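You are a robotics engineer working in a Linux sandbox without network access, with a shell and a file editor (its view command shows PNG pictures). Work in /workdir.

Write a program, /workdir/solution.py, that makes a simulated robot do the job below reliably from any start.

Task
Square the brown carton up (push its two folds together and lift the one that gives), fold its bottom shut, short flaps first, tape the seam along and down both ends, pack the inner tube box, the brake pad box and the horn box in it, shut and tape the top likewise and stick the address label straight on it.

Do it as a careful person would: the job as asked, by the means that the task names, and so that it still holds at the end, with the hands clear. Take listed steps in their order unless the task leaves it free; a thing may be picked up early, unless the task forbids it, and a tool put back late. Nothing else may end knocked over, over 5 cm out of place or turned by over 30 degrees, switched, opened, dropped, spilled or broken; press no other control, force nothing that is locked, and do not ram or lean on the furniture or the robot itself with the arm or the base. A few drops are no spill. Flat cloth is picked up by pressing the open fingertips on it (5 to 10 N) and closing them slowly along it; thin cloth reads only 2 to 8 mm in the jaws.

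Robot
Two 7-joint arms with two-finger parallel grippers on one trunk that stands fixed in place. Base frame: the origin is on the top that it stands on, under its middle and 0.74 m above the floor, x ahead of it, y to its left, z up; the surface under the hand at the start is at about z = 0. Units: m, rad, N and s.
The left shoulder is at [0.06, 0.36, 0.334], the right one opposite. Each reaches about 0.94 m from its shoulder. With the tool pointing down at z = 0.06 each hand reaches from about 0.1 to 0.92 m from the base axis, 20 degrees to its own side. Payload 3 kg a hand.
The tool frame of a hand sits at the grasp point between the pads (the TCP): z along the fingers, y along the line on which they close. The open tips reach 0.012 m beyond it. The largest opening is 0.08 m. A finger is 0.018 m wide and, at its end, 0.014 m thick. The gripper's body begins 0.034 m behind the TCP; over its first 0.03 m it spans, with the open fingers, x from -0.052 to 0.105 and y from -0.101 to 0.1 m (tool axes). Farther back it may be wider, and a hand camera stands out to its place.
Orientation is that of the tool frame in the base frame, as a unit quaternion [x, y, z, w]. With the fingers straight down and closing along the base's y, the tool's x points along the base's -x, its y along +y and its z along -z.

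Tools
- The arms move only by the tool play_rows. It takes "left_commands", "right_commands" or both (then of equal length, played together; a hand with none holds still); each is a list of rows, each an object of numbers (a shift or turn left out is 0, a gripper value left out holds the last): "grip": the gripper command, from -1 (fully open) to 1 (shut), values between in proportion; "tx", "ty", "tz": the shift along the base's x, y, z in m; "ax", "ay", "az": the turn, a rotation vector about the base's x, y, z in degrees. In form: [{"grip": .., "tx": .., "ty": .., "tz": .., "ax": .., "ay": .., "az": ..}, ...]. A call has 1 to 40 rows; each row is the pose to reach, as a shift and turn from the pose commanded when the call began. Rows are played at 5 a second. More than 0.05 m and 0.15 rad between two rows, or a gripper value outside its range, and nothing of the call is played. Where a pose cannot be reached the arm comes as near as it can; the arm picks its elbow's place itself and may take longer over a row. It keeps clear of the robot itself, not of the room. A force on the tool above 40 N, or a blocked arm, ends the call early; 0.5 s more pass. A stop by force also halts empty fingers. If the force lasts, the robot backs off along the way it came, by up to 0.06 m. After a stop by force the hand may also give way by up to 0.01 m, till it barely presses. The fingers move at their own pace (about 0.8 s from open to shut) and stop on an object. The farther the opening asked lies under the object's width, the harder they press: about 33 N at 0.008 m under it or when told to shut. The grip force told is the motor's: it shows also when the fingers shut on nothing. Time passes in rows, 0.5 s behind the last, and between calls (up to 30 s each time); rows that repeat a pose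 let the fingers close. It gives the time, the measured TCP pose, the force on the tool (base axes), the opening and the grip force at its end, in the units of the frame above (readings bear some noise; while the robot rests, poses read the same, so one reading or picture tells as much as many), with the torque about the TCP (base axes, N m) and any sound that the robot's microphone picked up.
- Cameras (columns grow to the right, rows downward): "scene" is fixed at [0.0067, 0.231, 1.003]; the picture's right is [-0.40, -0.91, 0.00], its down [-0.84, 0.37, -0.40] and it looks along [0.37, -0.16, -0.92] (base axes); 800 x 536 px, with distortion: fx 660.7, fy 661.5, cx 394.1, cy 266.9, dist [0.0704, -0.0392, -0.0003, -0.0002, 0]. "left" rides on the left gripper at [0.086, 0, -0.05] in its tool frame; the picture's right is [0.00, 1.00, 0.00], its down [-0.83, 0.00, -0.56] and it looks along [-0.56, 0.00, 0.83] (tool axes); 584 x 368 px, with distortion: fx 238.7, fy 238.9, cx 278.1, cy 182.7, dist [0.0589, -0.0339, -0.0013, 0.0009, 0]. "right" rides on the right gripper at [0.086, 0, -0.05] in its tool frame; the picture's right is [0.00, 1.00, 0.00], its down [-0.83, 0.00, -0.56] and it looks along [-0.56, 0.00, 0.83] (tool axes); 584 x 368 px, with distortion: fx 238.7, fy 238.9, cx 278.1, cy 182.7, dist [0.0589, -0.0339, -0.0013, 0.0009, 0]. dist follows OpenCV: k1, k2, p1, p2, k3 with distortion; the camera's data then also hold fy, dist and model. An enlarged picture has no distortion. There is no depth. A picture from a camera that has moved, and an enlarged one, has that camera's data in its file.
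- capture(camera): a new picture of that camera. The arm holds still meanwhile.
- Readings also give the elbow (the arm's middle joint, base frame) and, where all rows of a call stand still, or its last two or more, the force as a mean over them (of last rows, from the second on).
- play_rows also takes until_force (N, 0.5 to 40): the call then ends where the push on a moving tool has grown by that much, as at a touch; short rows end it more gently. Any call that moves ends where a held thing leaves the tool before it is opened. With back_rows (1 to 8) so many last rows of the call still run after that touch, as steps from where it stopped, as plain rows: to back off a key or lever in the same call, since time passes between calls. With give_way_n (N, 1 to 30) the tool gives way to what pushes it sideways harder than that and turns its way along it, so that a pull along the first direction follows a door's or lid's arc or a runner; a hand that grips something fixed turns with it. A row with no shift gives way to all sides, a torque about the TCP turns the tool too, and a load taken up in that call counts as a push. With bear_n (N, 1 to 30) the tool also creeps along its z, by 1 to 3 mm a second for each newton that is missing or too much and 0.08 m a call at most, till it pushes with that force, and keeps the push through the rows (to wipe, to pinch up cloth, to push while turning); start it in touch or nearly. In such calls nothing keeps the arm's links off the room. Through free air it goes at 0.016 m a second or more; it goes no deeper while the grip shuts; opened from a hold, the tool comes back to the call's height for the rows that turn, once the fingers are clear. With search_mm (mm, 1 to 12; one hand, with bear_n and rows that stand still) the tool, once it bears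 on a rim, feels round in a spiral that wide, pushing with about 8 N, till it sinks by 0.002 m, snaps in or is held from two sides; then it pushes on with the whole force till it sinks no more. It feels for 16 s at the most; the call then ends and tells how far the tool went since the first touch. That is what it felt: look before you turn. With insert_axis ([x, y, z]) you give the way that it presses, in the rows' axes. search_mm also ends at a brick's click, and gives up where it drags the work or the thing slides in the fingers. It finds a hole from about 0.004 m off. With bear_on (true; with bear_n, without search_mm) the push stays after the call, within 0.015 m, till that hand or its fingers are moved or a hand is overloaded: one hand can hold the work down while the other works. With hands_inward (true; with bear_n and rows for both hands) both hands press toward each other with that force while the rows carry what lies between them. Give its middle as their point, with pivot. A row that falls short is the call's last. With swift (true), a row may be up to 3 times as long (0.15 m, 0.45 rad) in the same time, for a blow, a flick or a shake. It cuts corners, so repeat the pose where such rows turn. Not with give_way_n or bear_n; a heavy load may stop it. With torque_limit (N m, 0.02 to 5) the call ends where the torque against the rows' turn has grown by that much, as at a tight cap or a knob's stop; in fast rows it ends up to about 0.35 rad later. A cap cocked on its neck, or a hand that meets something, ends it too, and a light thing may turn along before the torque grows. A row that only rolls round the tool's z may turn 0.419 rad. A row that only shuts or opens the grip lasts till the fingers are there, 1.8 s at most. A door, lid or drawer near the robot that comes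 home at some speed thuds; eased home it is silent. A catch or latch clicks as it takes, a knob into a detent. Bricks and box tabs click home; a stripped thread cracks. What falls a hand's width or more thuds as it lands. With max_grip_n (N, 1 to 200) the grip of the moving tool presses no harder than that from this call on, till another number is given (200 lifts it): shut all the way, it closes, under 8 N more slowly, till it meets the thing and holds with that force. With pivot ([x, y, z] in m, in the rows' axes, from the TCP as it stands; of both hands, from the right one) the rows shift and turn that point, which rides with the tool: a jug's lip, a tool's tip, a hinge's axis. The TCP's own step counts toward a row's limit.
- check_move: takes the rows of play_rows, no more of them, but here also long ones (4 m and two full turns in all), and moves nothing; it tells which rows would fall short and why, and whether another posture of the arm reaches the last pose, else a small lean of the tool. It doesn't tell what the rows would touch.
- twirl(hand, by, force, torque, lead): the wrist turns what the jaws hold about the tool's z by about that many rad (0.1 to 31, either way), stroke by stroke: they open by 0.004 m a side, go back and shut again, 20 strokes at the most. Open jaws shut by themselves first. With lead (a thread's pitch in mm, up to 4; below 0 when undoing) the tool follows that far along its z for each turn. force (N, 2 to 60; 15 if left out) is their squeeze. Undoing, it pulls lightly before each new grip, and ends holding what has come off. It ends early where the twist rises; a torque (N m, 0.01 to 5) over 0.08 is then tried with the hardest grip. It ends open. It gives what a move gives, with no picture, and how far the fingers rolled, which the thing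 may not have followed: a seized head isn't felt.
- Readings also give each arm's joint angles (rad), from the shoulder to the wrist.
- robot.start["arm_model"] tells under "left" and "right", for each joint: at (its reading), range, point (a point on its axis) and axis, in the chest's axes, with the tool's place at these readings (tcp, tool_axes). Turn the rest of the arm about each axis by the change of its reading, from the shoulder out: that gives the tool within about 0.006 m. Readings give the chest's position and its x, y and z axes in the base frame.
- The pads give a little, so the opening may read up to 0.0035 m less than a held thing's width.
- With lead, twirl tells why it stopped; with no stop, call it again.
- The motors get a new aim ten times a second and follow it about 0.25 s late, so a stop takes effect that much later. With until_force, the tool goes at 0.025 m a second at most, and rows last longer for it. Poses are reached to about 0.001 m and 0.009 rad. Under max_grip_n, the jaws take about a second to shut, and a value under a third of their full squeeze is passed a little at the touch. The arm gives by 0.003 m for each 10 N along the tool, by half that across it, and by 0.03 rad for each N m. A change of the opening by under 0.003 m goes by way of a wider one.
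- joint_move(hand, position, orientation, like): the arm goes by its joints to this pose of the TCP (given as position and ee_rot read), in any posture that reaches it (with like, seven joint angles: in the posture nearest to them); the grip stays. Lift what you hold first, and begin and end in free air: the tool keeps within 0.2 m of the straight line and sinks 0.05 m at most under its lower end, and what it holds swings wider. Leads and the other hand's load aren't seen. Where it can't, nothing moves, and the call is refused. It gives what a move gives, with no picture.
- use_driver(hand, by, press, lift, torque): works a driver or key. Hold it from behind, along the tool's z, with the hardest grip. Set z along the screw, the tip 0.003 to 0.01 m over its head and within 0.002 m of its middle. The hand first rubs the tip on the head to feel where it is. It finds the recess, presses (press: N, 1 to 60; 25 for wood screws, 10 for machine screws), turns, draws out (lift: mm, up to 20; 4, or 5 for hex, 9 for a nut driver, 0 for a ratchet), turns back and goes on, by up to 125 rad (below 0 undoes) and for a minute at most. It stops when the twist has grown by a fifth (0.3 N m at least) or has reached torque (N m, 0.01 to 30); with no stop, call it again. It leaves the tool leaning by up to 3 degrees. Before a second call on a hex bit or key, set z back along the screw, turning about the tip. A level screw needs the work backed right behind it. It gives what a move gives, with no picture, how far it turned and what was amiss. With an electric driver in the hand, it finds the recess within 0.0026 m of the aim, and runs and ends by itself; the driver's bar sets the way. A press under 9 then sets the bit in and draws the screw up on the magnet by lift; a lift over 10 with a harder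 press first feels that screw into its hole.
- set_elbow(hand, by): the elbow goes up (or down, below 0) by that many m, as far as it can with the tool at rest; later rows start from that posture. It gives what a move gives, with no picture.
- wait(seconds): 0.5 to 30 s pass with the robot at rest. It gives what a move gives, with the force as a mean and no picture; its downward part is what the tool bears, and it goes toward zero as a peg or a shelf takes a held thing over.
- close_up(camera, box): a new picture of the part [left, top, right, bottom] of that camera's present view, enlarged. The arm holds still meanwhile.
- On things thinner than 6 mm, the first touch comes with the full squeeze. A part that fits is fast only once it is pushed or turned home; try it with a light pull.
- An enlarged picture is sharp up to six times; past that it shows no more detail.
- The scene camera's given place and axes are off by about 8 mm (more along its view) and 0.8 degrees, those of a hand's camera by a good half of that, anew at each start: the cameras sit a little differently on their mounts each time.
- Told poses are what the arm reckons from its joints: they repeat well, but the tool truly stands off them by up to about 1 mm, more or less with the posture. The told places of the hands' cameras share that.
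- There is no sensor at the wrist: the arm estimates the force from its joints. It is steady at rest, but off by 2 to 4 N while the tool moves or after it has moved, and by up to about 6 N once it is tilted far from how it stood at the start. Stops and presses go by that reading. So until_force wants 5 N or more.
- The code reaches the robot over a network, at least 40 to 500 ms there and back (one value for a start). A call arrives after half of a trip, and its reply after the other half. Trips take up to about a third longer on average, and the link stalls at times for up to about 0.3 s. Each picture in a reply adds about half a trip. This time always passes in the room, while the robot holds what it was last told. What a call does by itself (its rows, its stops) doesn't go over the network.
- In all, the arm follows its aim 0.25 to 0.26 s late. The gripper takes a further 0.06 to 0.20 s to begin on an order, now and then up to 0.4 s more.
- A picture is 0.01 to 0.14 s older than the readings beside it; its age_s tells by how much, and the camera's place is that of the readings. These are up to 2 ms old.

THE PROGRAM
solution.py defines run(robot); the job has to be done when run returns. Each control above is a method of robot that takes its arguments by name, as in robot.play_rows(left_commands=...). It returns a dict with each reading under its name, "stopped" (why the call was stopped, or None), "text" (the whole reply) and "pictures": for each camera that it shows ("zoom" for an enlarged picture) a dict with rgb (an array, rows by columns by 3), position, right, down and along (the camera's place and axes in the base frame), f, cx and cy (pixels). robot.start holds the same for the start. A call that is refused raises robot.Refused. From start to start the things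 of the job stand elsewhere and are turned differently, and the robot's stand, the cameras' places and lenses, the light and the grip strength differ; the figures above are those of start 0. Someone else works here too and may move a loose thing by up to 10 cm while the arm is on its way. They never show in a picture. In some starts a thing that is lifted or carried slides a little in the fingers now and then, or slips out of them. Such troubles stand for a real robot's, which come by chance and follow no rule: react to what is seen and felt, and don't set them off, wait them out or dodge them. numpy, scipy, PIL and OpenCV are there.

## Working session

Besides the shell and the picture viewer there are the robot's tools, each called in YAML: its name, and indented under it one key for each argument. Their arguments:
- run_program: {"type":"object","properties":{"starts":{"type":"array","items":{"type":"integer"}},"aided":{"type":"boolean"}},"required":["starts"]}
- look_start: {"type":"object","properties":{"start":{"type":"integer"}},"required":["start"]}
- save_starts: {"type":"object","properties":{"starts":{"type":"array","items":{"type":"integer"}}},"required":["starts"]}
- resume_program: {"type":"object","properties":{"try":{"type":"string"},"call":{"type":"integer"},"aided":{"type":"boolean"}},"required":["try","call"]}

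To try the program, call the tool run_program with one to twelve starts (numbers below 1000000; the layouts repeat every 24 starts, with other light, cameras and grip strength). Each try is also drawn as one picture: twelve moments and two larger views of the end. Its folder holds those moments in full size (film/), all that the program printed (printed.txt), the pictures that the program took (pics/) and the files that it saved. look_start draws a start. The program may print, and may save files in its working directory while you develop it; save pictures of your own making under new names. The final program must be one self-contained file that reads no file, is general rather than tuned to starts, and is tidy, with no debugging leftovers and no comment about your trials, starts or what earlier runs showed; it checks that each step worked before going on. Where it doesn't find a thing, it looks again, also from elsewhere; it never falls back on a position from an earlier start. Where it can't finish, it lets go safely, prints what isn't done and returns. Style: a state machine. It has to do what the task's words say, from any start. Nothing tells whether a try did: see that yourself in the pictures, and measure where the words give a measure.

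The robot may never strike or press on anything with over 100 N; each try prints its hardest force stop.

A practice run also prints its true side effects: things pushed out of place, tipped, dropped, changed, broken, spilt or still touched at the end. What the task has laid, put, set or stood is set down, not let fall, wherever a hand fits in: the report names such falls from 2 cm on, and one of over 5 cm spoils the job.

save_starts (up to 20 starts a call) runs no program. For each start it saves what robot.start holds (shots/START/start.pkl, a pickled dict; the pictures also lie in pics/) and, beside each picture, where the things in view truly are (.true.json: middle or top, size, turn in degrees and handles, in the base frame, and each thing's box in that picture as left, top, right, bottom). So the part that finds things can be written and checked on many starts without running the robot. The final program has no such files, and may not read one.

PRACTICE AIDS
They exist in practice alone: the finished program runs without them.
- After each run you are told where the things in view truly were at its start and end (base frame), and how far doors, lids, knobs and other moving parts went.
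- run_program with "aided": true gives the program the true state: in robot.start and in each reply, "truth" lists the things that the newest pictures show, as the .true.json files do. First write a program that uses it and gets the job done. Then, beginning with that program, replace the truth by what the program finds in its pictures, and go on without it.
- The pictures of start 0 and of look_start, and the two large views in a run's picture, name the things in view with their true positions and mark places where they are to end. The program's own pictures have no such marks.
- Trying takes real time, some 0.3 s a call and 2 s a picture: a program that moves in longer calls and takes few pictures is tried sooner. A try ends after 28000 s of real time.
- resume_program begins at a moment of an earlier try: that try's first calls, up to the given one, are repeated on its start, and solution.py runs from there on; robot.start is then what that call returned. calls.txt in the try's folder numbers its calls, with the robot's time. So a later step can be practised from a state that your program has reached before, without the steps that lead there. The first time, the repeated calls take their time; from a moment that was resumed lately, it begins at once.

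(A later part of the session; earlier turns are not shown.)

run_program:
  starts: [0,1,3,5,7,9,10,12,13,15,16,18]
  aided: true

```text
start 0: the program ran to its end; ended at 847 s after 417 calls; force stops 0; side effects: none; picture: runs/068_start0/film.png
truly, at the start (base frame, m): brown carton middle [0.3, 0.043, 0.002], turned -80.0 degrees; inner tube box middle [0.253, 0.3, 0.025], turned 164.0 degrees; brown carton inside top [0.256, 0.035, 0.084], turned -80.0 degrees; brake pad box middle [0.31, 0.409, 0.015], turned 62.0 degrees; horn box middle [0.419, 0.382, 0.023], turned -165.0 degrees; address label middle [0.425, 0.265, 0.075], turned -91.0 degrees; carton leaflet middle [0.626, -0.042, 0.133], turned -92.0 degrees; brown carton back top flap middle [0.418, -0.098, 0.011], turned to 0.0 degrees (shut 90.0, open 0.0); brown carton front top flap middle [0.39, 0.059, 0.002], turned to 0.0 degrees (shut 90.0, open 0.0); brown carton left top flap middle [0.38, 0.093, 0.008], turned to 0.0 degrees (shut 90.0, open 0.0); label feeder middle [0.451, 0.265, 0.038], turned -91.0 degrees; brown carton back wall middle [0.329, -0.114, 0.011], turned to 178.0 degrees (shut 90.0, open 0.0); brown carton left wall middle [0.294, 0.078, 0.008], turned to 2.0 degrees (shut 90.0, open 0.0)
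truly, at the end (base frame, m): brown carton middle [0.311, 0.003, 0.002], turned -90.0 degrees; inner tube box middle [0.52, 0.426, 0.025], turned 90.0 degrees; brown carton inside top [0.266, 0.003, 0.084], turned -90.0 degrees; brake pad box middle [0.31, 0.409, 0.015], turned 62.0 degrees; horn box middle [0.424, 0.42, 0.023], turned -76.0 degrees; address label middle [0.425, 0.265, 0.075], turned -91.0 degrees; brown carton back wall middle [0.311, -0.002, 0.165], turned to 92.0 degrees (shut 90.0, open 0.0); brown carton back top flap middle [0.402, -0.002, 0.165], turned to 1.2 degrees (shut 90.0, open 0.0); brown carton back bottom flap middle [0.26, -0.002, 0.125], turned to 90.2 degrees (shut 90.0, open 0.0); brown carton right top flap middle [0.399, -0.116, 0.083], turned to -0.2 degrees (shut 90.0, open 0.0); brown carton right wall middle [0.311, -0.116, 0.084], turned to 88.0 degrees (shut 90.0, open 0.0); brown carton left bottom flap middle [0.264, 0.077, 0.082], turned to 89.9 degrees (shut 90.0, open 0.0); brown carton left top flap middle [0.398, 0.117, 0.084], turned to 0.2 degrees (shut 90.0, open 0.0); brown carton left wall middle [0.311, 0.117, 0.084], turned to 88.0 degrees (shut 90.0, open 0.0); brown carton front bottom flap middle [0.26, 0.003, 0.042], turned to 90.2 degrees (shut 90.0, open 0.0); brown carton front top flap middle [0.402, 0.003, 0.003], turned to 1.3 degrees (shut 90.0, open 0.0)
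truly, parts that move: brown carton back top flap turns from 90 (shut) to 0 (open) degrees: 0 at the start, 0 to 2.5 on the way, 1.2 at the end; brown carton front top flap turns from 90 (shut) to 0 (open) degrees: 0 at the start, -0.2 to 1.4 on the way, 1.3 at the end; brown carton left top flap turns from 90 (shut) to 0 (open) degrees: 0 at the start, 0 to 0.2 on the way, 0.2 at the end; brown carton back wall turns from 90 (shut) to 0 (open) degrees: 178 at the start, 46.2 to 178 on the way, 92 at the end; brown carton left wall turns from 90 (shut) to 0 (open) degrees: 2 at the start, 2 to 133.8 on the way, 88 at the end; brown carton right wall turns from 90 (shut) to 0 (open) degrees: 2 at the start, 2 to 88.1 on the way, 88 at the end; brown carton right top flap turns from 90 (shut) to 0 (open) degrees: -0 at the start, -0.2 to -0 on the way, -0.2 at the end; brown carton back bottom flap turns from 90 (shut) to 0 (open) degrees: 0 at the start, -103.6 to 90.3 on the way, 90.2 at the end
tape: the held thing left the tool
END stand_up 417 846.6

start 1: the program ran to its end; ended at 1373 s after 580 calls; force stops 1, the hardest at 40 N; side effects: none; picture: runs/068_start1/film.png
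truly, at the start (base frame, m): brown carton middle [0.321, 0.049, 0.002], turned -82.0 degrees; inner tube box middle [0.195, 0.264, 0.025], turned 113.0 degrees; brown carton inside top [0.277, 0.042, 0.084], turned -82.0 degrees; brake pad box middle [0.259, 0.423, 0.015], turned -81.0 degrees; horn box middle [0.365, 0.388, 0.023], turned -123.0 degrees; address label middle [0.511, 0.208, 0.075], turned -72.0 degrees; carton leaflet middle [0.601, -0.149, 0.133], turned -87.0 degrees; red tape gun middle [0.312, -0.344, 0.029], turned -20.0 degrees; brown carton right top flap middle [0.436, -0.132, 0.005], turned to -0.0 degrees (shut 90.0, open 0.0); brown carton back top flap middle [0.434, -0.096, 0.011], turned to 0.0 degrees (shut 90.0, open 0.0); brown carton right wall middle [0.349, -0.144, 0.005], turned to 2.0 degrees (shut 90.0, open 0.0); label feeder middle [0.535, 0.216, 0.038], turned -72.0 degrees; brown carton back wall middle [0.344, -0.109, 0.011], turned to 178.0 degrees (shut 90.0, open 0.0); brown carton right bottom flap middle [0.262, -0.157, 0.005], turned to -0.0 degrees (shut 90.0, open 0.0)
truly, at the end (base frame, m): brown carton middle [0.312, 0.002, 0.002], turned -90.0 degrees; inner tube box middle [0.496, 0.4, 0.025], turned 90.0 degrees; brown carton inside top [0.267, 0.003, 0.084], turned -90.0 degrees; brake pad box middle [0.272, 0.49, 0.015], turned 179.0 degrees; horn box middle [0.365, 0.388, 0.023], turned -123.0 degrees; address label middle [0.511, 0.208, 0.075], turned -72.0 degrees; brown carton back wall middle [0.312, -0.003, 0.165], turned to 92.1 degrees (shut 90.0, open 0.0); brown carton back top flap middle [0.403, -0.004, 0.164], turned to 1.2 degrees (shut 90.0, open 0.0); brown carton back bottom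 flap middle [0.261, -0.003, 0.125], turned to 90.2 degrees (shut 90.0, open 0.0); brown carton right wall middle [0.311, -0.117, 0.084], turned to 87.9 degrees (shut 90.0, open 0.0); brown carton right top flap middle [0.398, -0.118, 0.083], turned to -0.0 degrees (shut 90.0, open 0.0); brown carton right bottom flap middle [0.264, -0.076, 0.085], turned to 89.9 degrees (shut 90.0, open 0.0); brown carton left top flap middle [0.4, 0.116, 0.084], turned to 0.0 degrees (shut 90.0, open 0.0); brown carton left wall middle [0.312, 0.116, 0.084], turned to 87.9 degrees (shut 90.0, open 0.0); brown carton front bottom flap middle [0.261, 0.003, 0.042], turned to 90.2 degrees (shut 90.0, open 0.0); carton leaflet middle [0.601, -0.149, 0.133], turned -87.0 degrees
truly, parts that move: brown carton right top flap turns from 90 (shut) to 0 (open) degrees: -0 at the start, -0 to -0 on the way, -0 at the end; brown carton back top flap turns from 90 (shut) to 0 (open) degrees: 0 at the start, 0 to 2.3 on the way, 1.2 at the end; brown carton right wall turns from 90 (shut) to 0 (open) degrees: 2 at the start, 2 to 134.2 on the way, 87.9 at the end; brown carton back wall turns from 90 (shut) to 0 (open) degrees: 178 at the start, 45.8 to 178 on the way, 92.1 at the end; brown carton right bottom flap turns from 90 (shut) to 0 (open) degrees: -0 at the start, -0 to 125 on the way, 89.9 at the end; brown carton back bottom flap turns from 90 (shut) to 0 (open) degrees: 0 at the start, -103.5 to 90.4 on the way, 90.2 at the end; brown carton front top flap turns from 90 (shut) to 0 (open) degrees: 0 at the start, 0 to 1.8 on the way, 1.3 at the end; brown carton left top flap turns from 90 (shut) to 0 (open) degrees: 0 at the start, 0 to 0 on the way, 0 at the end
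tape: the held thing left the tool
lay_down: the carton seems to have moved
END stand_up 577 1372.0

start 3: the program ran to its end; ended at 1241 s after 593 calls; force stops 0; side effects: none; picture: runs/068_start3/film.png
truly, at the start (base frame, m): brown carton middle [0.301, 0.057, 0.002], turned -88.0 degrees; inner tube box middle [0.275, 0.291, 0.025], turned 77.0 degrees; brown carton inside top [0.256, 0.055, 0.084], turned -88.0 degrees; brake pad box middle [0.27, 0.434, 0.015], turned 58.0 degrees; horn box middle [0.419, 0.413, 0.023], turned -41.0 degrees; address label middle [0.463, 0.234, 0.075], turned -89.0 degrees; carton leaflet middle [0.609, -0.172, 0.133], turned -89.0 degrees; brown carton front top flap middle [0.392, 0.06, 0.002], turned to 0.0 degrees (shut 90.0, open 0.0); brown carton back top flap middle [0.398, -0.099, 0.011], turned to 0.0 degrees (shut 90.0, open 0.0); brown carton left top flap middle [0.387, 0.095, 0.008], turned to 0.0 degrees (shut 90.0, open 0.0); label feeder middle [0.489, 0.235, 0.038], turned -89.0 degrees; brown carton back wall middle [0.307, -0.103, 0.011], turned to 178.0 degrees (shut 90.0, open 0.0); brown carton left wall middle [0.299, 0.092, 0.008], turned to 2.0 degrees (shut 90.0, open 0.0)
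truly, at the end (base frame, m): brown carton middle [0.312, 0.003, 0.002], turned -90.0 degrees; inner tube box middle [0.573, -0.528, 0.025], turned 2.0 degrees; brown carton inside top [0.267, 0.003, 0.084], turned -90.0 degrees; brake pad box middle [0.27, 0.434, 0.015], turned 58.0 degrees; horn box middle [0.419, 0.413, 0.023], turned -41.0 degrees; address label middle [0.463, 0.234, 0.075], turned -89.0 degrees; brown carton back wall middle [0.312, -0.002, 0.165], turned to 92.0 degrees (shut 90.0, open 0.0); brown carton back top flap middle [0.403, -0.003, 0.165], turned to 1.0 degrees (shut 90.0, open 0.0); brown carton back bottom flap middle [0.261, -0.002, 0.125], turned to 90.1 degrees (shut 90.0, open 0.0); brown carton right wall middle [0.312, -0.117, 0.084], turned to 88.0 degrees (shut 90.0, open 0.0); brown carton right top flap middle [0.399, -0.117, 0.083], turned to -0.0 degrees (shut 90.0, open 0.0); brown carton right bottom flap middle [0.265, -0.076, 0.085], turned to 89.9 degrees (shut 90.0, open 0.0); brown carton left bottom flap middle [0.265, 0.076, 0.082], turned to 89.9 degrees (shut 90.0, open 0.0); brown carton left wall middle [0.312, 0.117, 0.084], turned to 88.0 degrees (shut 90.0, open 0.0); brown carton left top flap middle [0.399, 0.117, 0.084], turned to 0.0 degrees (shut 90.0, open 0.0); brown carton front bottom flap middle [0.261, 0.003, 0.042], turned to 90.1 degrees (shut 90.0, open 0.0)
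truly, parts that move: brown carton front top flap turns from 90 (shut) to 0 (open) degrees: 0 at the start, -0.6 to 1.9 on the way, 1.3 at the end; brown carton back top flap turns from 90 (shut) to 0 (open) degrees: 0 at the start, 0 to 2.7 on the way, 1 at the end; brown carton left top flap turns from 90 (shut) to 0 (open) degrees: 0 at the start, 0 to 0 on the way, 0 at the end; brown carton back wall turns from 90 (shut) to 0 (open) degrees: 178 at the start, 45.7 to 178 on the way, 92 at the end; brown carton left wall turns from 90 (shut) to 0 (open) degrees: 2 at the start, 2 to 134.3 on the way, 88 at the end; brown carton right top flap turns from 90 (shut) to 0 (open) degrees: -0 at the start, -0 to -0 on the way, -0 at the end; brown carton right wall turns from 90 (shut) to 0 (open) degrees: 2 at the start, 2 to 89.4 on the way, 88 at the end; brown carton right bottom flap turns from 90 (shut) to 0 (open) degrees: -0 at the start, -0 to 123.2 on the way, 89.9 at the end
tape: the held thing left the tool
check_tape: the flaps have come open
tape: the held thing left the tool
END stand_up 593 1240.3

start 5: the program ran to its end; ended at 827 s after 422 calls; force stops 0; side effects: none; picture: runs/068_start5/film.png
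truly, at the start (base frame, m): brown carton middle [0.291, 0.122, 0.002], turned -79.0 degrees; inner tube box middle [0.24, 0.324, 0.025], turned 150.0 degrees; brown carton inside top [0.247, 0.114, 0.084], turned -79.0 degrees; brake pad box middle [0.348, 0.327, 0.015], turned -76.0 degrees; horn box middle [0.428, 0.47, 0.023], turned 77.0 degrees; address label middle [0.441, 0.33, 0.075], turned -98.0 degrees; carton leaflet middle [0.575, -0.06, 0.133], turned -91.0 degrees; brown carton back top flap middle [0.411, -0.017, 0.011], turned to 0.0 degrees (shut 90.0, open 0.0); brown carton front top flap middle [0.38, 0.14, 0.002], turned to 0.0 degrees (shut 90.0, open 0.0); brown carton left top flap middle [0.37, 0.174, 0.008], turned to 0.0 degrees (shut 90.0, open 0.0); brown carton back wall middle [0.322, -0.035, 0.011], turned to 178.0 degrees (shut 90.0, open 0.0); label feeder middle [0.466, 0.326, 0.038], turned -98.0 degrees; brown carton left wall middle [0.284, 0.157, 0.008], turned to 2.0 degrees (shut 90.0, open 0.0); brown carton back bottom flap middle [0.232, -0.052, 0.011], turned to 0.0 degrees (shut 90.0, open 0.0); brown carton front bottom flap middle [0.201, 0.104, 0.002], turned to 0.0 degrees (shut 90.0, open 0.0); brown carton left bottom flap middle [0.198, 0.14, 0.008], turned to 0.0 degrees (shut 90.0, open 0.0)
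truly, at the end (base frame, m): inner tube box middle [0.294, 0.45, 0.025], turned 180.0 degrees; brown carton inside top [0.247, 0.114, 0.084], turned -79.0 degrees; brake pad box middle [0.494, -0.428, 0.015], turned 180.0 degrees; horn box middle [0.428, 0.47, 0.023], turned 77.0 degrees; address label middle [0.441, 0.33, 0.075], turned -98.0 degrees; brown carton back wall middle [0.322, -0.035, 0.011], turned to 178.0 degrees (shut 90.0, open 0.0); brown carton back top flap middle [0.411, -0.017, 0.011], turned to 0.0 degrees (shut 90.0, open 0.0); carton leaflet middle [0.575, -0.06, 0.133], turned -91.0 degrees; brown carton back bottom flap middle [0.232, -0.052, 0.011], turned to 0.0 degrees (shut 90.0, open 0.0); brown carton front top flap middle [0.38, 0.14, 0.002], turned to 0.0 degrees (shut 90.0, open 0.0); brown carton left wall middle [0.284, 0.157, 0.008], turned to 2.0 degrees (shut 90.0, open 0.0); brown carton left top flap middle [0.37, 0.174, 0.008], turned to 0.0 degrees (shut 90.0, open 0.0); brown carton front bottom flap middle [0.201, 0.104, 0.002], turned to 0.0 degrees (shut 90.0, open 0.0); brown carton left bottom flap middle [0.198, 0.14, 0.008], turned to 0.0 degrees (shut 90.0, open 0.0); red tape gun middle [0.328, -0.361, 0.029], turned 80.0 degrees; label feeder middle [0.466, 0.326, 0.038], turned -98.0 degrees
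truly, parts that move: brown carton back top flap turns from 90 (shut) to 0 (open) degrees: 0 at the start, 0 to 0 on the way, 0 at the end; brown carton front top flap turns from 90 (shut) to 0 (open) degrees: 0 at the start, 0 to 0 on the way, 0 at the end; brown carton left top flap turns from 90 (shut) to 0 (open) degrees: 0 at the start, 0 to 0 on the way, 0 at the end; brown carton back wall turns from 90 (shut) to 0 (open) degrees: 178 at the start, 178 to 178 on the way, 178 at the end; brown carton left wall turns from 90 (shut) to 0 (open) degrees: 2 at the start, 2 to 2 on the way, 2 at the end; brown carton back bottom flap turns from 90 (shut) to 0 (open) degrees: 0 at the start, 0 to 0 on the way, 0 at the end; brown carton front bottom flap turns from 90 (shut) to 0 (open) degrees: 0 at the start, 0 to 0 on the way, 0 at the end; brown carton left bottom flap turns from 90 (shut) to 0 (open) degrees: 0 at the start, 0 to 0 on the way, 0 at the end
make_room: there is no good place for the gun
make_room: the gun is not to be seen
make_room: the gun is not to be seen
make_room: the gun is not to be seen
make_room: the gun is not to be seen
Not done: the step make_room and those after it.
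END make_room 422 826.9

start 7: the program ran to its end; ended at 1279 s after 532 calls; force stops 0; side effects: none; picture: runs/068_start7/film.png
truly, at the start (base frame, m): brown carton middle [0.301, 0.015, 0.002], turned -71.0 degrees; inner tube box middle [0.198, 0.25, 0.025], turned 152.0 degrees; brown carton inside top [0.259, 0.0, 0.084], turned -71.0 degrees; brake pad box middle [0.255, 0.413, 0.015], turned 88.0 degrees; horn box middle [0.332, 0.244, 0.023], turned 73.0 degrees; address label middle [0.507, 0.202, 0.075], turned -74.0 degrees; carton leaflet middle [0.625, -0.106, 0.133], turned -84.0 degrees; brown carton back top flap middle [0.439, -0.107, 0.011], turned to 0.0 degrees (shut 90.0, open 0.0); label feeder middle [0.532, 0.209, 0.038], turned -74.0 degrees; brown carton front top flap middle [0.388, 0.044, 0.002], turned to 0.0 degrees (shut 90.0, open 0.0); brown carton left top flap middle [0.373, 0.076, 0.008], turned to 0.0 degrees (shut 90.0, open 0.0); brown carton back wall middle [0.353, -0.137, 0.011], turned to 178.0 degrees (shut 90.0, open 0.0)
truly, at the end (base frame, m): brown carton middle [0.31, 0.002, 0.002], turned -90.0 degrees; inner tube box middle [0.42, 0.449, 0.025], turned 90.0 degrees; brown carton inside top [0.266, 0.002, 0.084], turned -90.0 degrees; brake pad box middle [0.294, 0.45, 0.015], turned 0.0 degrees; horn box middle [0.37, 0.325, 0.023], turned -180.0 degrees; address label middle [0.507, 0.202, 0.075], turned -74.0 degrees; brown carton back wall middle [0.31, -0.002, 0.165], turned to 91.2 degrees (shut 90.0, open 0.0); brown carton back top flap middle [0.402, -0.002, 0.165], turned to 1.2 degrees (shut 90.0, open 0.0); brown carton back bottom flap middle [0.26, -0.001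, 0.125], turned to 90.2 degrees (shut 90.0, open 0.0); brown carton right top flap middle [0.397, -0.117, 0.083], turned to -0.0 degrees (shut 90.0, open 0.0); brown carton right wall middle [0.31, -0.117, 0.084], turned to 88.8 degrees (shut 90.0, open 0.0); brown carton right bottom flap middle [0.263, -0.076, 0.084], turned to 89.9 degrees (shut 90.0, open 0.0); brown carton left bottom flap middle [0.264, 0.076, 0.083], turned to 89.9 degrees (shut 90.0, open 0.0); brown carton left top flap middle [0.398, 0.116, 0.084], turned to -0.0 degrees (shut 90.0, open 0.0); brown carton left wall middle [0.311, 0.117, 0.084], turned to 88.8 degrees (shut 90.0, open 0.0); brown carton front bottom flap middle [0.26, 0.002, 0.042], turned to 90.2 degrees (shut 90.0, open 0.0)
truly, parts that move: brown carton back top flap turns from 90 (shut) to 0 (open) degrees: 0 at the start, 0 to 3.3 on the way, 1.2 at the end; brown carton front top flap turns from 90 (shut) to 0 (open) degrees: 0 at the start, -1.1 to 1.7 on the way, 1.3 at the end; brown carton left top flap turns from 90 (shut) to 0 (open) degrees: 0 at the start, 0 to 0 on the way, -0 at the end; brown carton back wall turns from 90 (shut) to 0 (open) degrees: 178 at the start, 45.6 to 178 on the way, 91.2 at the end; brown carton back bottom flap turns from 90 (shut) to 0 (open) degrees: 0 at the start, -102.8 to 90.3 on the way, 90.2 at the end; brown carton left wall turns from 90 (shut) to 0 (open) degrees: 2 at the start, 2 to 134.4 on the way, 88.8 at the end; brown carton front bottom flap turns from 90 (shut) to 0 (open) degrees: 0 at the start, -103.1 to 90.3 on the way, 90.2 at the end; brown carton left bottom flap turns from 90 (shut) to 0 (open) degrees: 0 at the start, 0 to 123.2 on the way, 89.9 at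 the end
make_room: stopped in row 6 (left hand): the held thing left the tool; the comma
tape: the held thing left the tool
check_tape: the flaps have come open
tape: the held thing left the tool
END stand_up 531 1278.2

start 9: the program ran to its end; ended at 1323 s after 631 calls; force stops 0; side effects: none; picture: runs/068_start9/film.png
truly, at the start (base frame, m): brown carton middle [0.274, 0.002, 0.002], turned -95.0 degrees; inner tube box middle [0.166, 0.228, 0.025], turned -87.0 degrees; brown carton inside top [0.23, 0.006, 0.084], turned -95.0 degrees; brake pad box middle [0.299, 0.239, 0.015], turned -68.0 degrees; horn box middle [0.369, 0.428, 0.023], turned 175.0 degrees; address label middle [0.469, 0.287, 0.075], turned -112.0 degrees; carton leaflet middle [0.593, -0.046, 0.133], turned -89.0 degrees; label feeder middle [0.493, 0.277, 0.038], turned -112.0 degrees; brown carton left top flap middle [0.364, 0.03, 0.008], turned to 0.0 degrees (shut 90.0, open 0.0); brown carton front top flap middle [0.365, -0.006, 0.002], turned to 0.0 degrees (shut 90.0, open 0.0); brown carton back top flap middle [0.352, -0.165, 0.011], turned to 0.0 degrees (shut 90.0, open 0.0); brown carton left wall middle [0.277, 0.037, 0.008], turned to 2.0 degrees (shut 90.0, open 0.0)
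truly, at the end (base frame, m): brown carton middle [0.311, 0.002, 0.002], turned -90.0 degrees; inner tube box middle [0.651, -0.399, 0.025], turned 135.0 degrees; brown carton inside top [0.267, 0.002, 0.084], turned -90.0 degrees; brake pad box middle [0.495, 0.451, 0.015], turned -90.0 degrees; horn box middle [0.369, 0.428, 0.023], turned 175.0 degrees; address label middle [0.469, 0.287, 0.075], turned -112.0 degrees; brown carton back wall middle [0.311, -0.001, 0.165], turned to 91.1 degrees (shut 90.0, open 0.0); brown carton back top flap middle [0.403, -0.001, 0.165], turned to 0.7 degrees (shut 90.0, open 0.0); brown carton back bottom flap middle [0.261, -0.001, 0.125], turned to 90.2 degrees (shut 90.0, open 0.0); brown carton right wall middle [0.311, -0.116, 0.084], turned to 88.9 degrees (shut 90.0, open 0.0); brown carton right top flap middle [0.398, -0.117, 0.083], turned to -0.1 degrees (shut 90.0, open 0.0); brown carton right bottom flap middle [0.264, -0.075, 0.084], turned to 89.9 degrees (shut 90.0, open 0.0); brown carton left bottom flap middle [0.265, 0.077, 0.083], turned to 89.9 degrees (shut 90.0, open 0.0); brown carton left wall middle [0.312, 0.117, 0.084], turned to 88.9 degrees (shut 90.0, open 0.0); brown carton left top flap middle [0.399, 0.117, 0.084], turned to 0.1 degrees (shut 90.0, open 0.0); brown carton front bottom flap middle [0.261, 0.002, 0.042], turned to 90.2 degrees (shut 90.0, open 0.0)
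truly, parts that move: brown carton left top flap turns from 90 (shut) to 0 (open) degrees: 0 at the start, 0 to 0.1 on the way, 0.1 at the end; brown carton front top flap turns from 90 (shut) to 0 (open) degrees: 0 at the start, 0 to 2.1 on the way, 1.3 at the end; brown carton back top flap turns from 90 (shut) to 0 (open) degrees: 0 at the start, 0 to 2.2 on the way, 0.7 at the end; brown carton left wall turns from 90 (shut) to 0 (open) degrees: 2 at the start, 2 to 133.7 on the way, 88.9 at the end; brown carton back wall turns from 90 (shut) to 0 (open) degrees: 178 at the start, 46.3 to 178 on the way, 91.1 at the end; brown carton back bottom flap turns from 90 (shut) to 0 (open) degrees: 0 at the start, -104.1 to 90.3 on the way, 90.2 at the end; brown carton front bottom flap turns from 90 (shut) to 0 (open) degrees: 0 at the start, -103.4 to 90.3 on the way, 90.2 at the end; brown carton left bottom flap turns from 90 (shut) to 0 (open) degrees: 0 at the start, 0 to 123.9 on the way, 89.9 at the end
tape: stopped in row 9 (right hand): the held thing left the tool; the commanded
check_tape: the flaps have come open
tape: stopped in row 7 (right hand): the held thing left the tool; the commanded
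check_tape: the flaps have come open
tape: the held thing left the tool
END stand_up 631 1323.2

start 10: the program ran to its end; ended at 1631 s after 754 calls; force stops 1, the hardest at 40 N; side effects: none; picture: runs/068_start10/film.png
truly, at the start (base frame, m): brown carton middle [0.275, 0.25, 0.002], turned -75.0 degrees; inner tube box middle [0.397, 0.621, 0.025], turned 35.0 degrees; brown carton inside top [0.232, 0.239, 0.084], turned -75.0 degrees; brake pad box middle [0.128, 0.59, 0.015], turned -128.0 degrees; horn box middle [0.249, 0.434, 0.023], turned -35.0 degrees; address label middle [0.48, 0.462, 0.075], turned -103.0 degrees; carton leaflet middle [0.602, 0.119, 0.133], turned -96.0 degrees; brown carton back top flap middle [0.405, 0.119, 0.011], turned to 0.0 degrees (shut 90.0, open 0.0); brown carton back wall middle [0.317, 0.096, 0.011], turned to 178.0 degrees (shut 90.0, open 0.0); brown carton front top flap middle [0.364, 0.274, 0.002], turned to 0.0 degrees (shut 90.0, open 0.0); red tape gun middle [0.371, -0.185, 0.029], turned 1.0 degrees; brown carton left top flap middle [0.351, 0.307, 0.008], turned to 0.0 degrees (shut 90.0, open 0.0); brown carton right bottom flap middle [0.241, 0.039, 0.005], turned to -0.0 degrees (shut 90.0, open 0.0); brown carton back bottom flap middle [0.228, 0.072, 0.011], turned to 0.0 degrees (shut 90.0, open 0.0); brown carton left wall middle [0.266, 0.284, 0.008], turned to 2.0 degrees (shut 90.0, open 0.0); label feeder middle [0.505, 0.456, 0.038], turned -103.0 degrees
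truly, at the end (base frame, m): brown carton middle [0.185, 0.011, 0.132], turned -82.0 degrees; inner tube box middle [0.397, 0.621, 0.025], turned 35.0 degrees; brown carton inside top [0.266, 0.021, 0.176], turned -82.0 degrees; brake pad box middle [0.128, 0.59, 0.015], turned -128.0 degrees; horn box middle [0.321, 0.425, 0.023], turned 45.0 degrees; address label middle [0.48, 0.462, 0.075], turned -103.0 degrees; brown carton back bottom flap middle [0.308, 0.021, 0.182], turned to 90.2 degrees (shut 90.0, open 0.0); brown carton left bottom flap middle [0.255, 0.094, 0.178], turned to 90.0 degrees (shut 90.0, open 0.0); brown carton front bottom flap middle [0.225, 0.016, 0.182], turned to 90.2 degrees (shut 90.0, open 0.0); brown carton back wall middle [0.348, 0.026, 0.132], turned to 92.2 degrees (shut 90.0, open 0.0); brown carton right bottom flap middle [0.278, -0.057, 0.178], turned to 90.0 degrees (shut 90.0, open 0.0); brown carton left wall middle [0.251, 0.134, 0.132], turned to 87.8 degrees (shut 90.0, open 0.0); brown carton right wall middle [0.282, -0.098, 0.132], turned to 87.8 degrees (shut 90.0, open 0.0); brown carton back top flap middle [0.347, 0.026, 0.04], turned to 1.2 degrees (shut 90.0, open 0.0); brown carton left top flap middle [0.251, 0.134, 0.044], turned to 0.2 degrees (shut 90.0, open 0.0); label feeder middle [0.505, 0.456, 0.038], turned -103.0 degrees
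truly, parts that move: brown carton back top flap turns from 90 (shut) to 0 (open) degrees: 0 at the start, 0 to 2.1 on the way, 1.2 at the end; brown carton back wall turns from 90 (shut) to 0 (open) degrees: 178 at the start, 45.9 to 178 on the way, 92.2 at the end; brown carton front top flap turns from 90 (shut) to 0 (open) degrees: 0 at the start, -0.2 to 1.6 on the way, 0.5 at the end; brown carton left top flap turns from 90 (shut) to 0 (open) degrees: 0 at the start, 0 to 0.2 on the way, 0.2 at the end; brown carton right bottom flap turns from 90 (shut) to 0 (open) degrees: -0 at the start, -0 to 122.6 on the way, 90 at the end; brown carton back bottom flap turns from 90 (shut) to 0 (open) degrees: 0 at the start, -103 to 90.3 on the way, 90.2 at the end; brown carton left wall turns from 90 (shut) to 0 (open) degrees: 2 at the start, 2 to 134.1 on the way, 87.8 at the end; brown carton right wall turns from 90 (shut) to 0 (open) degrees: 2 at the start, 2 to 89.2 on the way, 87.8 at the end
tape: the held thing left the tool
check_tape: stopped in row 3 (right hand): the force on the tool passed its limi
fold_long: the gun is not to be seen
fold_long: the gun is not to be seen
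fold_long: the gun is not to be seen
fold_long: the gun is not to be seen
fold_long: the gun is not to be seen
Not done: the step fold_long and those after it.
END tape 753 1630.2

start 12: the program ran to its end; ended at 3905 s after 1714 calls; force stops 2, the hardest at 40 N; side effects: none; picture: runs/068_start12/film.png
truly, at the start (base frame, m): brown carton middle [0.371, 0.019, 0.002], turned -94.0 degrees; inner tube box middle [0.284, 0.276, 0.025], turned 4.0 degrees; brown carton inside top [0.327, 0.022, 0.084], turned -94.0 degrees; brake pad box middle [0.227, 0.378, 0.015], turned -121.0 degrees; horn box middle [0.392, 0.42, 0.023], turned -157.0 degrees; address label middle [0.499, 0.243, 0.075], turned -87.0 degrees; carton leaflet middle [0.634, -0.075, 0.133], turned -89.0 degrees; brown carton front top flap middle [0.462, 0.014, 0.002], turned to 0.0 degrees (shut 90.0, open 0.0); brown carton left top flap middle [0.461, 0.049, 0.008], turned to 0.0 degrees (shut 90.0, open 0.0); brown carton back top flap middle [0.452, -0.146, 0.011], turned to 0.0 degrees (shut 90.0, open 0.0); brown carton left wall middle [0.373, 0.054, 0.008], turned to 2.0 degrees (shut 90.0, open 0.0); brown carton back wall middle [0.361, -0.14, 0.011], turned to 178.0 degrees (shut 90.0, open 0.0); label feeder middle [0.525, 0.244, 0.038], turned -87.0 degrees; brown carton left bottom flap middle [0.286, 0.06, 0.008], turned to 0.0 degrees (shut 90.0, open 0.0); brown carton front bottom flap middle [0.28, 0.025, 0.002], turned to 0.0 degrees (shut 90.0, open 0.0); brown carton back bottom flap middle [0.27, -0.134, 0.011], turned to 0.0 degrees (shut 90.0, open 0.0)
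truly, at the end (base frame, m): brown carton middle [0.19, 0.017, 0.132], turned -83.0 degrees; inner tube box middle [0.521, 0.42, 0.025], turned 90.0 degrees; brown carton inside top [0.271, 0.027, 0.176], turned -83.0 degrees; horn box middle [0.392, 0.42, 0.023], turned -157.0 degrees; address label middle [0.499, 0.243, 0.075], turned -87.0 degrees; red tape gun middle [0.366, -0.137, 0.049], turned -117.0 degrees; brown carton right wall middle [0.286, -0.089, 0.132], turned to 89.7 degrees (shut 90.0, open 0.0); brown carton right bottom flap middle [0.281, -0.049, 0.178], turned to 90.0 degrees (shut 90.0, open 0.0); brown carton right top flap middle [0.285, -0.089, 0.044], turned to 0.0 degrees (shut 90.0, open 0.0); brown carton back bottom flap middle [0.312, 0.032, 0.182], turned to 90.3 degrees (shut 90.0, open 0.0); brown carton back wall middle [0.353, 0.037, 0.132], turned to 90.3 degrees (shut 90.0, open 0.0); carton leaflet middle [0.64, -0.075, 0.133], turned -90.0 degrees; brown carton front bottom flap middle [0.23, 0.022, 0.182], turned to 90.3 degrees (shut 90.0, open 0.0); brown carton back top flap middle [0.352, 0.036, 0.04], turned to 0.8 degrees (shut 90.0, open 0.0); brown carton left bottom flap middle [0.262, 0.103, 0.178], turned to 90.0 degrees (shut 90.0, open 0.0); brown carton front top flap middle [0.19, 0.017, 0.04], turned to 0.4 degrees (shut 90.0, open 0.0)
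truly, parts that move: brown carton front top flap turns from 90 (shut) to 0 (open) degrees: 0 at the start, -1.3 to 1.6 on the way, 0.4 at the end; brown carton left top flap turns from 90 (shut) to 0 (open) degrees: 0 at the start, 0 to 0.9 on the way, 0.7 at the end; brown carton back top flap turns from 90 (shut) to 0 (open) degrees: 0 at the start, 0 to 2.9 on the way, 0.8 at the end; brown carton left wall turns from 90 (shut) to 0 (open) degrees: 2 at the start, 2 to 133.8 on the way, 89.7 at the end; brown carton back wall turns from 90 (shut) to 0 (open) degrees: 178 at the start, 46.2 to 178 on the way, 90.3 at the end; brown carton left bottom flap turns from 90 (shut) to 0 (open) degrees: 0 at the start, 0 to 121.6 on the way, 90 at the end; brown carton front bottom flap turns from 90 (shut) to 0 (open) degrees: 0 at the start, -103.7 to 90.3 on the way, 90.3 at the end; brown carton back bottom flap turns from 90 (shut) to 0 (open) degrees: 0 at the start, -102.9 to 90.3 on the way, 90.3 at the end
tape: stopped in row 9 (right hand): the held thing left the tool; the commanded
check_tape: the flaps have come open
fold_long: stopped in row 7 (right hand): the held thing left the tool; the comm
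tape: the held thing left the tool
check_tape: stopped in row 7 (left hand): the force on the tool passed its limit
tape: the held thing left the tool
check_tape: the gun does not come to lie on its plate
fold_long: the gun does not come to lie on its plate
fold_long: the gun does not come to lie on its plate
fold_long: the gun does not come to lie on its plate
fold_long: the gun does not come to lie on its plate
fold_long: the gun does not come to lie on its plate
Not done: the step fold_long and those after it.
END tape 1711 3904.6

start 13: the program ran to its end; ended at 1151 s after 529 calls; force stops 0; side effects: none; picture: runs/068_start13/film.png
truly, at the start (base frame, m): brown carton middle [0.288, 0.052, 0.002], turned -99.0 degrees; inner tube box middle [0.258, 0.231, 0.025], turned -3.0 degrees; brown carton inside top [0.244, 0.059, 0.084], turned -99.0 degrees; brake pad box middle [0.284, 0.351, 0.015], turned -73.0 degrees; horn box middle [0.372, 0.224, 0.023], turned -179.0 degrees; address label middle [0.475, 0.26, 0.075], turned -75.0 degrees; carton leaflet middle [0.632, -0.068, 0.133], turned -90.0 degrees; brown carton front top flap middle [0.379, 0.037, 0.002], turned to 0.0 degrees (shut 90.0, open 0.0); brown carton left top flap middle [0.38, 0.072, 0.008], turned to 0.0 degrees (shut 90.0, open 0.0); brown carton back top flap middle [0.353, -0.121, 0.011], turned to 0.0 degrees (shut 90.0, open 0.0); brown carton left wall middle [0.294, 0.086, 0.008], turned to 2.0 degrees (shut 90.0, open 0.0); label feeder middle [0.5, 0.267, 0.038], turned -75.0 degrees; brown carton back wall middle [0.263, -0.106, 0.011], turned to 178.0 degrees (shut 90.0, open 0.0); brown carton left bottom flap middle [0.208, 0.1, 0.008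], turned to 0.0 degrees (shut 90.0, open 0.0); brown carton front bottom flap middle [0.198, 0.066, 0.002], turned to 0.0 degrees (shut 90.0, open 0.0); brown carton back bottom flap middle [0.173, -0.092, 0.011], turned to 0.0 degrees (shut 90.0, open 0.0)
truly, at the end (base frame, m): brown carton middle [0.311, 0.003, 0.002], turned -90.0 degrees; inner tube box middle [0.268, 0.499, 0.025], turned 0.0 degrees; brown carton inside top [0.266, 0.003, 0.084], turned -90.0 degrees; brake pad box middle [0.32, 0.375, 0.015], turned 45.0 degrees; horn box middle [0.445, 0.425, 0.023], turned -90.0 degrees; address label middle [0.475, 0.26, 0.075], turned -75.0 degrees; brown carton back wall middle [0.311, -0.003, 0.165], turned to 92.3 degrees (shut 90.0, open 0.0); brown carton back top flap middle [0.402, -0.003, 0.165], turned to 1.2 degrees (shut 90.0, open 0.0); brown carton back bottom flap middle [0.261, -0.003, 0.125], turned to 90.2 degrees (shut 90.0, open 0.0); brown carton right wall middle [0.311, -0.117, 0.084], turned to 87.7 degrees (shut 90.0, open 0.0); brown carton right top flap middle [0.399, -0.117, 0.083], turned to -0.2 degrees (shut 90.0, open 0.0); brown carton right bottom flap middle [0.264, -0.076, 0.085], turned to 89.9 degrees (shut 90.0, open 0.0); brown carton left bottom flap middle [0.264, 0.076, 0.082], turned to 89.9 degrees (shut 90.0, open 0.0); brown carton left top flap middle [0.398, 0.117, 0.084], turned to 0.3 degrees (shut 90.0, open 0.0); brown carton left wall middle [0.311, 0.117, 0.084], turned to 87.7 degrees (shut 90.0, open 0.0); brown carton front bottom flap middle [0.261, 0.003, 0.042], turned to 90.2 degrees (shut 90.0, open 0.0)
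truly, parts that move: brown carton front top flap turns from 90 (shut) to 0 (open) degrees: 0 at the start, -1.1 to 1.3 on the way, 1.3 at the end; brown carton left top flap turns from 90 (shut) to 0 (open) degrees: 0 at the start, 0 to 0.3 on the way, 0.3 at the end; brown carton back top flap turns from 90 (shut) to 0 (open) degrees: 0 at the start, 0 to 2.8 on the way, 1.2 at the end; brown carton left wall turns from 90 (shut) to 0 (open) degrees: 2 at the start, 2 to 134.2 on the way, 87.7 at the end; brown carton back wall turns from 90 (shut) to 0 (open) degrees: 178 at the start, 45.8 to 178 on the way, 92.3 at the end; brown carton left bottom flap turns from 90 (shut) to 0 (open) degrees: 0 at the start, 0 to 122.8 on the way, 89.9 at the end; brown carton front bottom flap turns from 90 (shut) to 0 (open) degrees: 0 at the start, -102.9 to 90.3 on the way, 90.2 at the end; brown carton back bottom flap turns from 90 (shut) to 0 (open) degrees: 0 at the start, -102.6 to 90.3 on the way, 90.2 at the end
tape: the held thing left the tool
END stand_up 526 1150.5

start 15: the program ran to its end; ended at 869 s after 438 calls; force stops 1, the hardest at 40 N; side effects: none; picture: runs/068_start15/film.png
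truly, at the start (base frame, m): brown carton middle [0.258, 0.088, 0.002], turned -107.0 degrees; inner tube box middle [0.245, 0.332, 0.025], turned -42.0 degrees; brown carton inside top [0.215, 0.101, 0.084], turned -107.0 degrees; brake pad box middle [0.288, 0.524, 0.015], turned 43.0 degrees; horn box middle [0.398, 0.324, 0.023], turned -157.0 degrees; address label middle [0.508, 0.294, 0.075], turned -98.0 degrees; carton leaflet middle [0.624, -0.065, 0.133], turned -93.0 degrees; label feeder middle [0.533, 0.29, 0.038], turned -98.0 degrees; brown carton left top flap middle [0.352, 0.095, 0.008], turned to 0.0 degrees (shut 90.0, open 0.0); brown carton front top flap middle [0.345, 0.061, 0.002], turned to 0.0 degrees (shut 90.0, open 0.0); brown carton left wall middle [0.268, 0.121, 0.008], turned to 2.0 degrees (shut 90.0, open 0.0); brown carton back top flap middle [0.297, -0.092, 0.011], turned to 0.0 degrees (shut 90.0, open 0.0)
truly, at the end (base frame, m): brown carton middle [0.289, 0.004, 0.002], turned -90.0 degrees; inner tube box middle [0.32, 0.426, 0.025], turned 45.0 degrees; brown carton inside top [0.245, 0.004, 0.084], turned -90.0 degrees; brake pad box middle [0.288, 0.524, 0.015], turned 43.0 degrees; horn box middle [0.398, 0.324, 0.023], turned -157.0 degrees; address label middle [0.508, 0.294, 0.075], turned -98.0 degrees; brown carton back wall middle [0.289, -0.003, 0.165], turned to 92.3 degrees (shut 90.0, open 0.0); brown carton back top flap middle [0.381, -0.003, 0.164], turned to 1.3 degrees (shut 90.0, open 0.0); brown carton back bottom flap middle [0.239, -0.002, 0.125], turned to 90.2 degrees (shut 90.0, open 0.0); brown carton right top flap middle [0.376, -0.117, 0.083], turned to -0.0 degrees (shut 90.0,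 open 0.0); brown carton right wall middle [0.289, -0.116, 0.084], turned to 87.7 degrees (shut 90.0, open 0.0); brown carton left bottom flap middle [0.243, 0.077, 0.082], turned to 89.9 degrees (shut 90.0, open 0.0); brown carton left top flap middle [0.377, 0.117, 0.084], turned to 0.0 degrees (shut 90.0, open 0.0); brown carton left wall middle [0.29, 0.117, 0.084], turned to 87.7 degrees (shut 90.0, open 0.0); brown carton front bottom flap middle [0.239, 0.004, 0.042], turned to 90.2 degrees (shut 90.0, open 0.0); brown carton front top flap middle [0.381, 0.003, 0.003], turned to 1.3 degrees (shut 90.0, open 0.0)
truly, parts that move: brown carton left top flap turns from 90 (shut) to 0 (open) degrees: 0 at the start, 0 to 0 on the way, 0 at the end; brown carton front top flap turns from 90 (shut) to 0 (open) degrees: 0 at the start, 0 to 1.9 on the way, 1.3 at the end; brown carton left wall turns from 90 (shut) to 0 (open) degrees: 2 at the start, 2 to 134 on the way, 87.7 at the end; brown carton back top flap turns from 90 (shut) to 0 (open) degrees: 0 at the start, 0 to 2.6 on the way, 1.3 at the end; brown carton back wall turns from 90 (shut) to 0 (open) degrees: 178 at the start, 46 to 178 on the way, 92.3 at the end; brown carton back bottom flap turns from 90 (shut) to 0 (open) degrees: 0 at the start, -102.9 to 90.3 on the way, 90.2 at the end; brown carton front bottom flap turns from 90 (shut) to 0 (open) degrees: 0 at the start, -102.5 to 90.3 on the way, 90.2 at the end; brown carton left bottom flap turns from 90 (shut) to 0 (open) degrees: 0 at the start, 0 to 123.8 on the way, 89.9 at the end
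make_room: stopped in row 3 (left hand): the force on the tool passed its limit 
tape: the held thing left the tool
END stand_up 437 868.7

start 16: the program ran to its end; ended at 940 s after 447 calls; force stops 0; side effects: none; picture: runs/068_start16/film.png
truly, at the start (base frame, m): brown carton middle [0.369, 0.028, 0.002], turned -95.0 degrees; inner tube box middle [0.281, 0.234, 0.025], turned -55.0 degrees; brown carton inside top [0.325, 0.032, 0.084], turned -95.0 degrees; brake pad box middle [0.275, 0.364, 0.015], turned 159.0 degrees; horn box middle [0.418, 0.419, 0.023], turned 179.0 degrees; address label middle [0.469, 0.235, 0.075], turned -88.0 degrees; carton leaflet middle [0.626, -0.063, 0.133], turned -86.0 degrees; brown carton left top flap middle [0.459, 0.055, 0.008], turned to 0.0 degrees (shut 90.0, open 0.0); brown carton front top flap middle [0.46, 0.019, 0.002], turned to 0.0 degrees (shut 90.0, open 0.0); brown carton left wall middle [0.372, 0.063, 0.008], turned to 2.0 degrees (shut 90.0, open 0.0); label feeder middle [0.495, 0.236, 0.038], turned -88.0 degrees; brown carton back top flap middle [0.446, -0.14, 0.011], turned to 0.0 degrees (shut 90.0, open 0.0); brown carton left bottom flap middle [0.285, 0.07, 0.008], turned to 0.0 degrees (shut 90.0, open 0.0); brown carton back wall middle [0.355, -0.132, 0.011], turned to 178.0 degrees (shut 90.0, open 0.0); brown carton front bottom flap middle [0.278, 0.036, 0.002], turned to 0.0 degrees (shut 90.0, open 0.0); brown carton back bottom flap middle [0.264, -0.123, 0.011], turned to 0.0 degrees (shut 90.0, open 0.0)
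truly, at the end (base frame, m): brown carton middle [0.31, 0.004, 0.002], turned -90.0 degrees; inner tube box middle [0.269, 0.5, 0.025], turned 0.0 degrees; brown carton inside top [0.266, 0.003, 0.084], turned -90.0 degrees; brake pad box middle [0.275, 0.364, 0.015], turned 159.0 degrees; horn box middle [0.418, 0.419, 0.023], turned 179.0 degrees; address label middle [0.469, 0.235, 0.075], turned -88.0 degrees; brown carton back wall middle [0.31, -0.002, 0.165], turned to 92.2 degrees (shut 90.0, open 0.0); brown carton back top flap middle [0.402, -0.002, 0.164], turned to 1.3 degrees (shut 90.0, open 0.0); brown carton back bottom flap middle [0.26, -0.003, 0.125], turned to 90.2 degrees (shut 90.0, open 0.0); brown carton right wall middle [0.311, -0.116, 0.084], turned to 87.8 degrees (shut 90.0, open 0.0); brown carton right top flap middle [0.398, -0.116, 0.083], turned to -0.0 degrees (shut 90.0, open 0.0); brown carton left bottom flap middle [0.263, 0.076, 0.082], turned to 89.9 degrees (shut 90.0, open 0.0); brown carton left top flap middle [0.397, 0.118, 0.084], turned to -0.0 degrees (shut 90.0, open 0.0); brown carton left wall middle [0.31, 0.117, 0.084], turned to 87.8 degrees (shut 90.0, open 0.0); brown carton front bottom flap middle [0.26, 0.003, 0.042], turned to 90.2 degrees (shut 90.0, open 0.0); brown carton front top flap middle [0.402, 0.004, 0.003], turned to 1.3 degrees (shut 90.0, open 0.0)
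truly, parts that move: brown carton left top flap turns from 90 (shut) to 0 (open) degrees: 0 at the start, 0 to 0 on the way, -0 at the end; brown carton front top flap turns from 90 (shut) to 0 (open) degrees: 0 at the start, -0.2 to 1.3 on the way, 1.3 at the end; brown carton left wall turns from 90 (shut) to 0 (open) degrees: 2 at the start, 2 to 133.9 on the way, 87.8 at the end; brown carton back top flap turns from 90 (shut) to 0 (open) degrees: 0 at the start, 0 to 2.1 on the way, 1.3 at the end; brown carton left bottom flap turns from 90 (shut) to 0 (open) degrees: 0 at the start, 0 to 124.1 on the way, 89.9 at the end; brown carton back wall turns from 90 (shut) to 0 (open) degrees: 178 at the start, 46.1 to 178 on the way, 92.2 at the end; brown carton front bottom flap turns from 90 (shut) to 0 (open) degrees: 0 at the start, -103.7 to 90.3 on the way, 90.2 at the end; brown carton back bottom flap turns from 90 (shut) to 0 (open) degrees: 0 at the start, -103.2 to 90.3 on the way, 90.2 at the end
tape: the held thing left the tool
END stand_up 447 939.5

start 18: the program ran to its end; ended at 725 s after 359 calls; force stops 0; side effects: none; picture: runs/068_start18/film.png
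truly, at the start (base frame, m): brown carton middle [0.35, 0.221, 0.002], turned -104.0 degrees; inner tube box middle [0.276, 0.479, 0.025], turned 73.0 degrees; brown carton inside top [0.307, 0.231, 0.084], turned -104.0 degrees; brake pad box middle [0.246, 0.62, 0.015], turned 160.0 degrees; horn box middle [0.371, 0.595, 0.023], turned -92.0 degrees; address label middle [0.476, 0.461, 0.075], turned -96.0 degrees; carton leaflet middle [0.623, 0.045, 0.133], turned -92.0 degrees; brown carton back top flap middle [0.401, 0.044, 0.011], turned to 0.0 degrees (shut 90.0, open 0.0); brown carton front top flap middle [0.439, 0.199, 0.002], turned to 0.0 degrees (shut 90.0, open 0.0); brown carton left top flap middle [0.443, 0.234, 0.008], turned to 0.0 degrees (shut 90.0, open 0.0); brown carton back wall middle [0.312, 0.065, 0.011], turned to 178.0 degrees (shut 90.0, open 0.0); brown carton left wall middle [0.359, 0.255, 0.008], turned to 2.0 degrees (shut 90.0, open 0.0)
truly, at the end (base frame, m): brown carton middle [0.29, 0.003, 0.002], turned -90.0 degrees; inner tube box middle [0.276, 0.479, 0.025], turned 73.0 degrees; brake pad box middle [0.246, 0.62, 0.015], turned 160.0 degrees; horn box middle [0.371, 0.595, 0.023], turned -92.0 degrees; address label middle [0.476, 0.461, 0.075], turned -96.0 degrees; brown carton back wall middle [0.29, -0.003, 0.165], turned to 92.0 degrees (shut 90.0, open 0.0); brown carton back top flap middle [0.381, -0.002, 0.164], turned to 1.4 degrees (shut 90.0, open 0.0); brown carton back bottom flap middle [0.239, -0.003, 0.125], turned to 90.2 degrees (shut 90.0, open 0.0); brown carton right top flap middle [0.377, -0.117, 0.083], turned to -0.0 degrees (shut 90.0, open 0.0); brown carton right wall middle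 [0.29, -0.117, 0.084], turned to 88.0 degrees (shut 90.0, open 0.0); brown carton left bottom flap middle [0.243, 0.076, 0.082], turned to 89.9 degrees (shut 90.0, open 0.0); brown carton left top flap middle [0.377, 0.117, 0.084], turned to 0.0 degrees (shut 90.0, open 0.0); brown carton left wall middle [0.289, 0.117, 0.084], turned to 88.0 degrees (shut 90.0, open 0.0); brown carton front bottom flap middle [0.239, 0.003, 0.042], turned to 90.2 degrees (shut 90.0, open 0.0); label feeder middle [0.502, 0.458, 0.038], turned -96.0 degrees; brown carton front top flap middle [0.381, 0.003, 0.003], turned to 1.3 degrees (shut 90.0, open 0.0)
truly, parts that move: brown carton back top flap turns from 90 (shut) to 0 (open) degrees: 0 at the start, 0 to 2.4 on the way, 1.4 at the end; brown carton front top flap turns from 90 (shut) to 0 (open) degrees: 0 at the start, 0 to 1.6 on the way, 1.3 at the end; brown carton left top flap turns from 90 (shut) to 0 (open) degrees: 0 at the start, 0 to 0 on the way, 0 at the end; brown carton back wall turns from 90 (shut) to 0 (open) degrees: 178 at the start, 46.2 to 178 on the way, 92 at the end; brown carton left wall turns from 90 (shut) to 0 (open) degrees: 2 at the start, 2 to 133.8 on the way, 88 at the end; brown carton right top flap turns from 90 (shut) to 0 (open) degrees: -0 at the start, -0 to -0 on the way, -0 at the end; brown carton right wall turns from 90 (shut) to 0 (open) degrees: 2 at the start, 2 to 88.4 on the way, 88 at the end; brown carton back bottom flap turns from 90 (shut) to 0 (open) degrees: 0 at the start, -102.8 to 90.3 on the way, 90.2 at the end
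tape: the held thing left the tool
END stand_up 359 725.0
```

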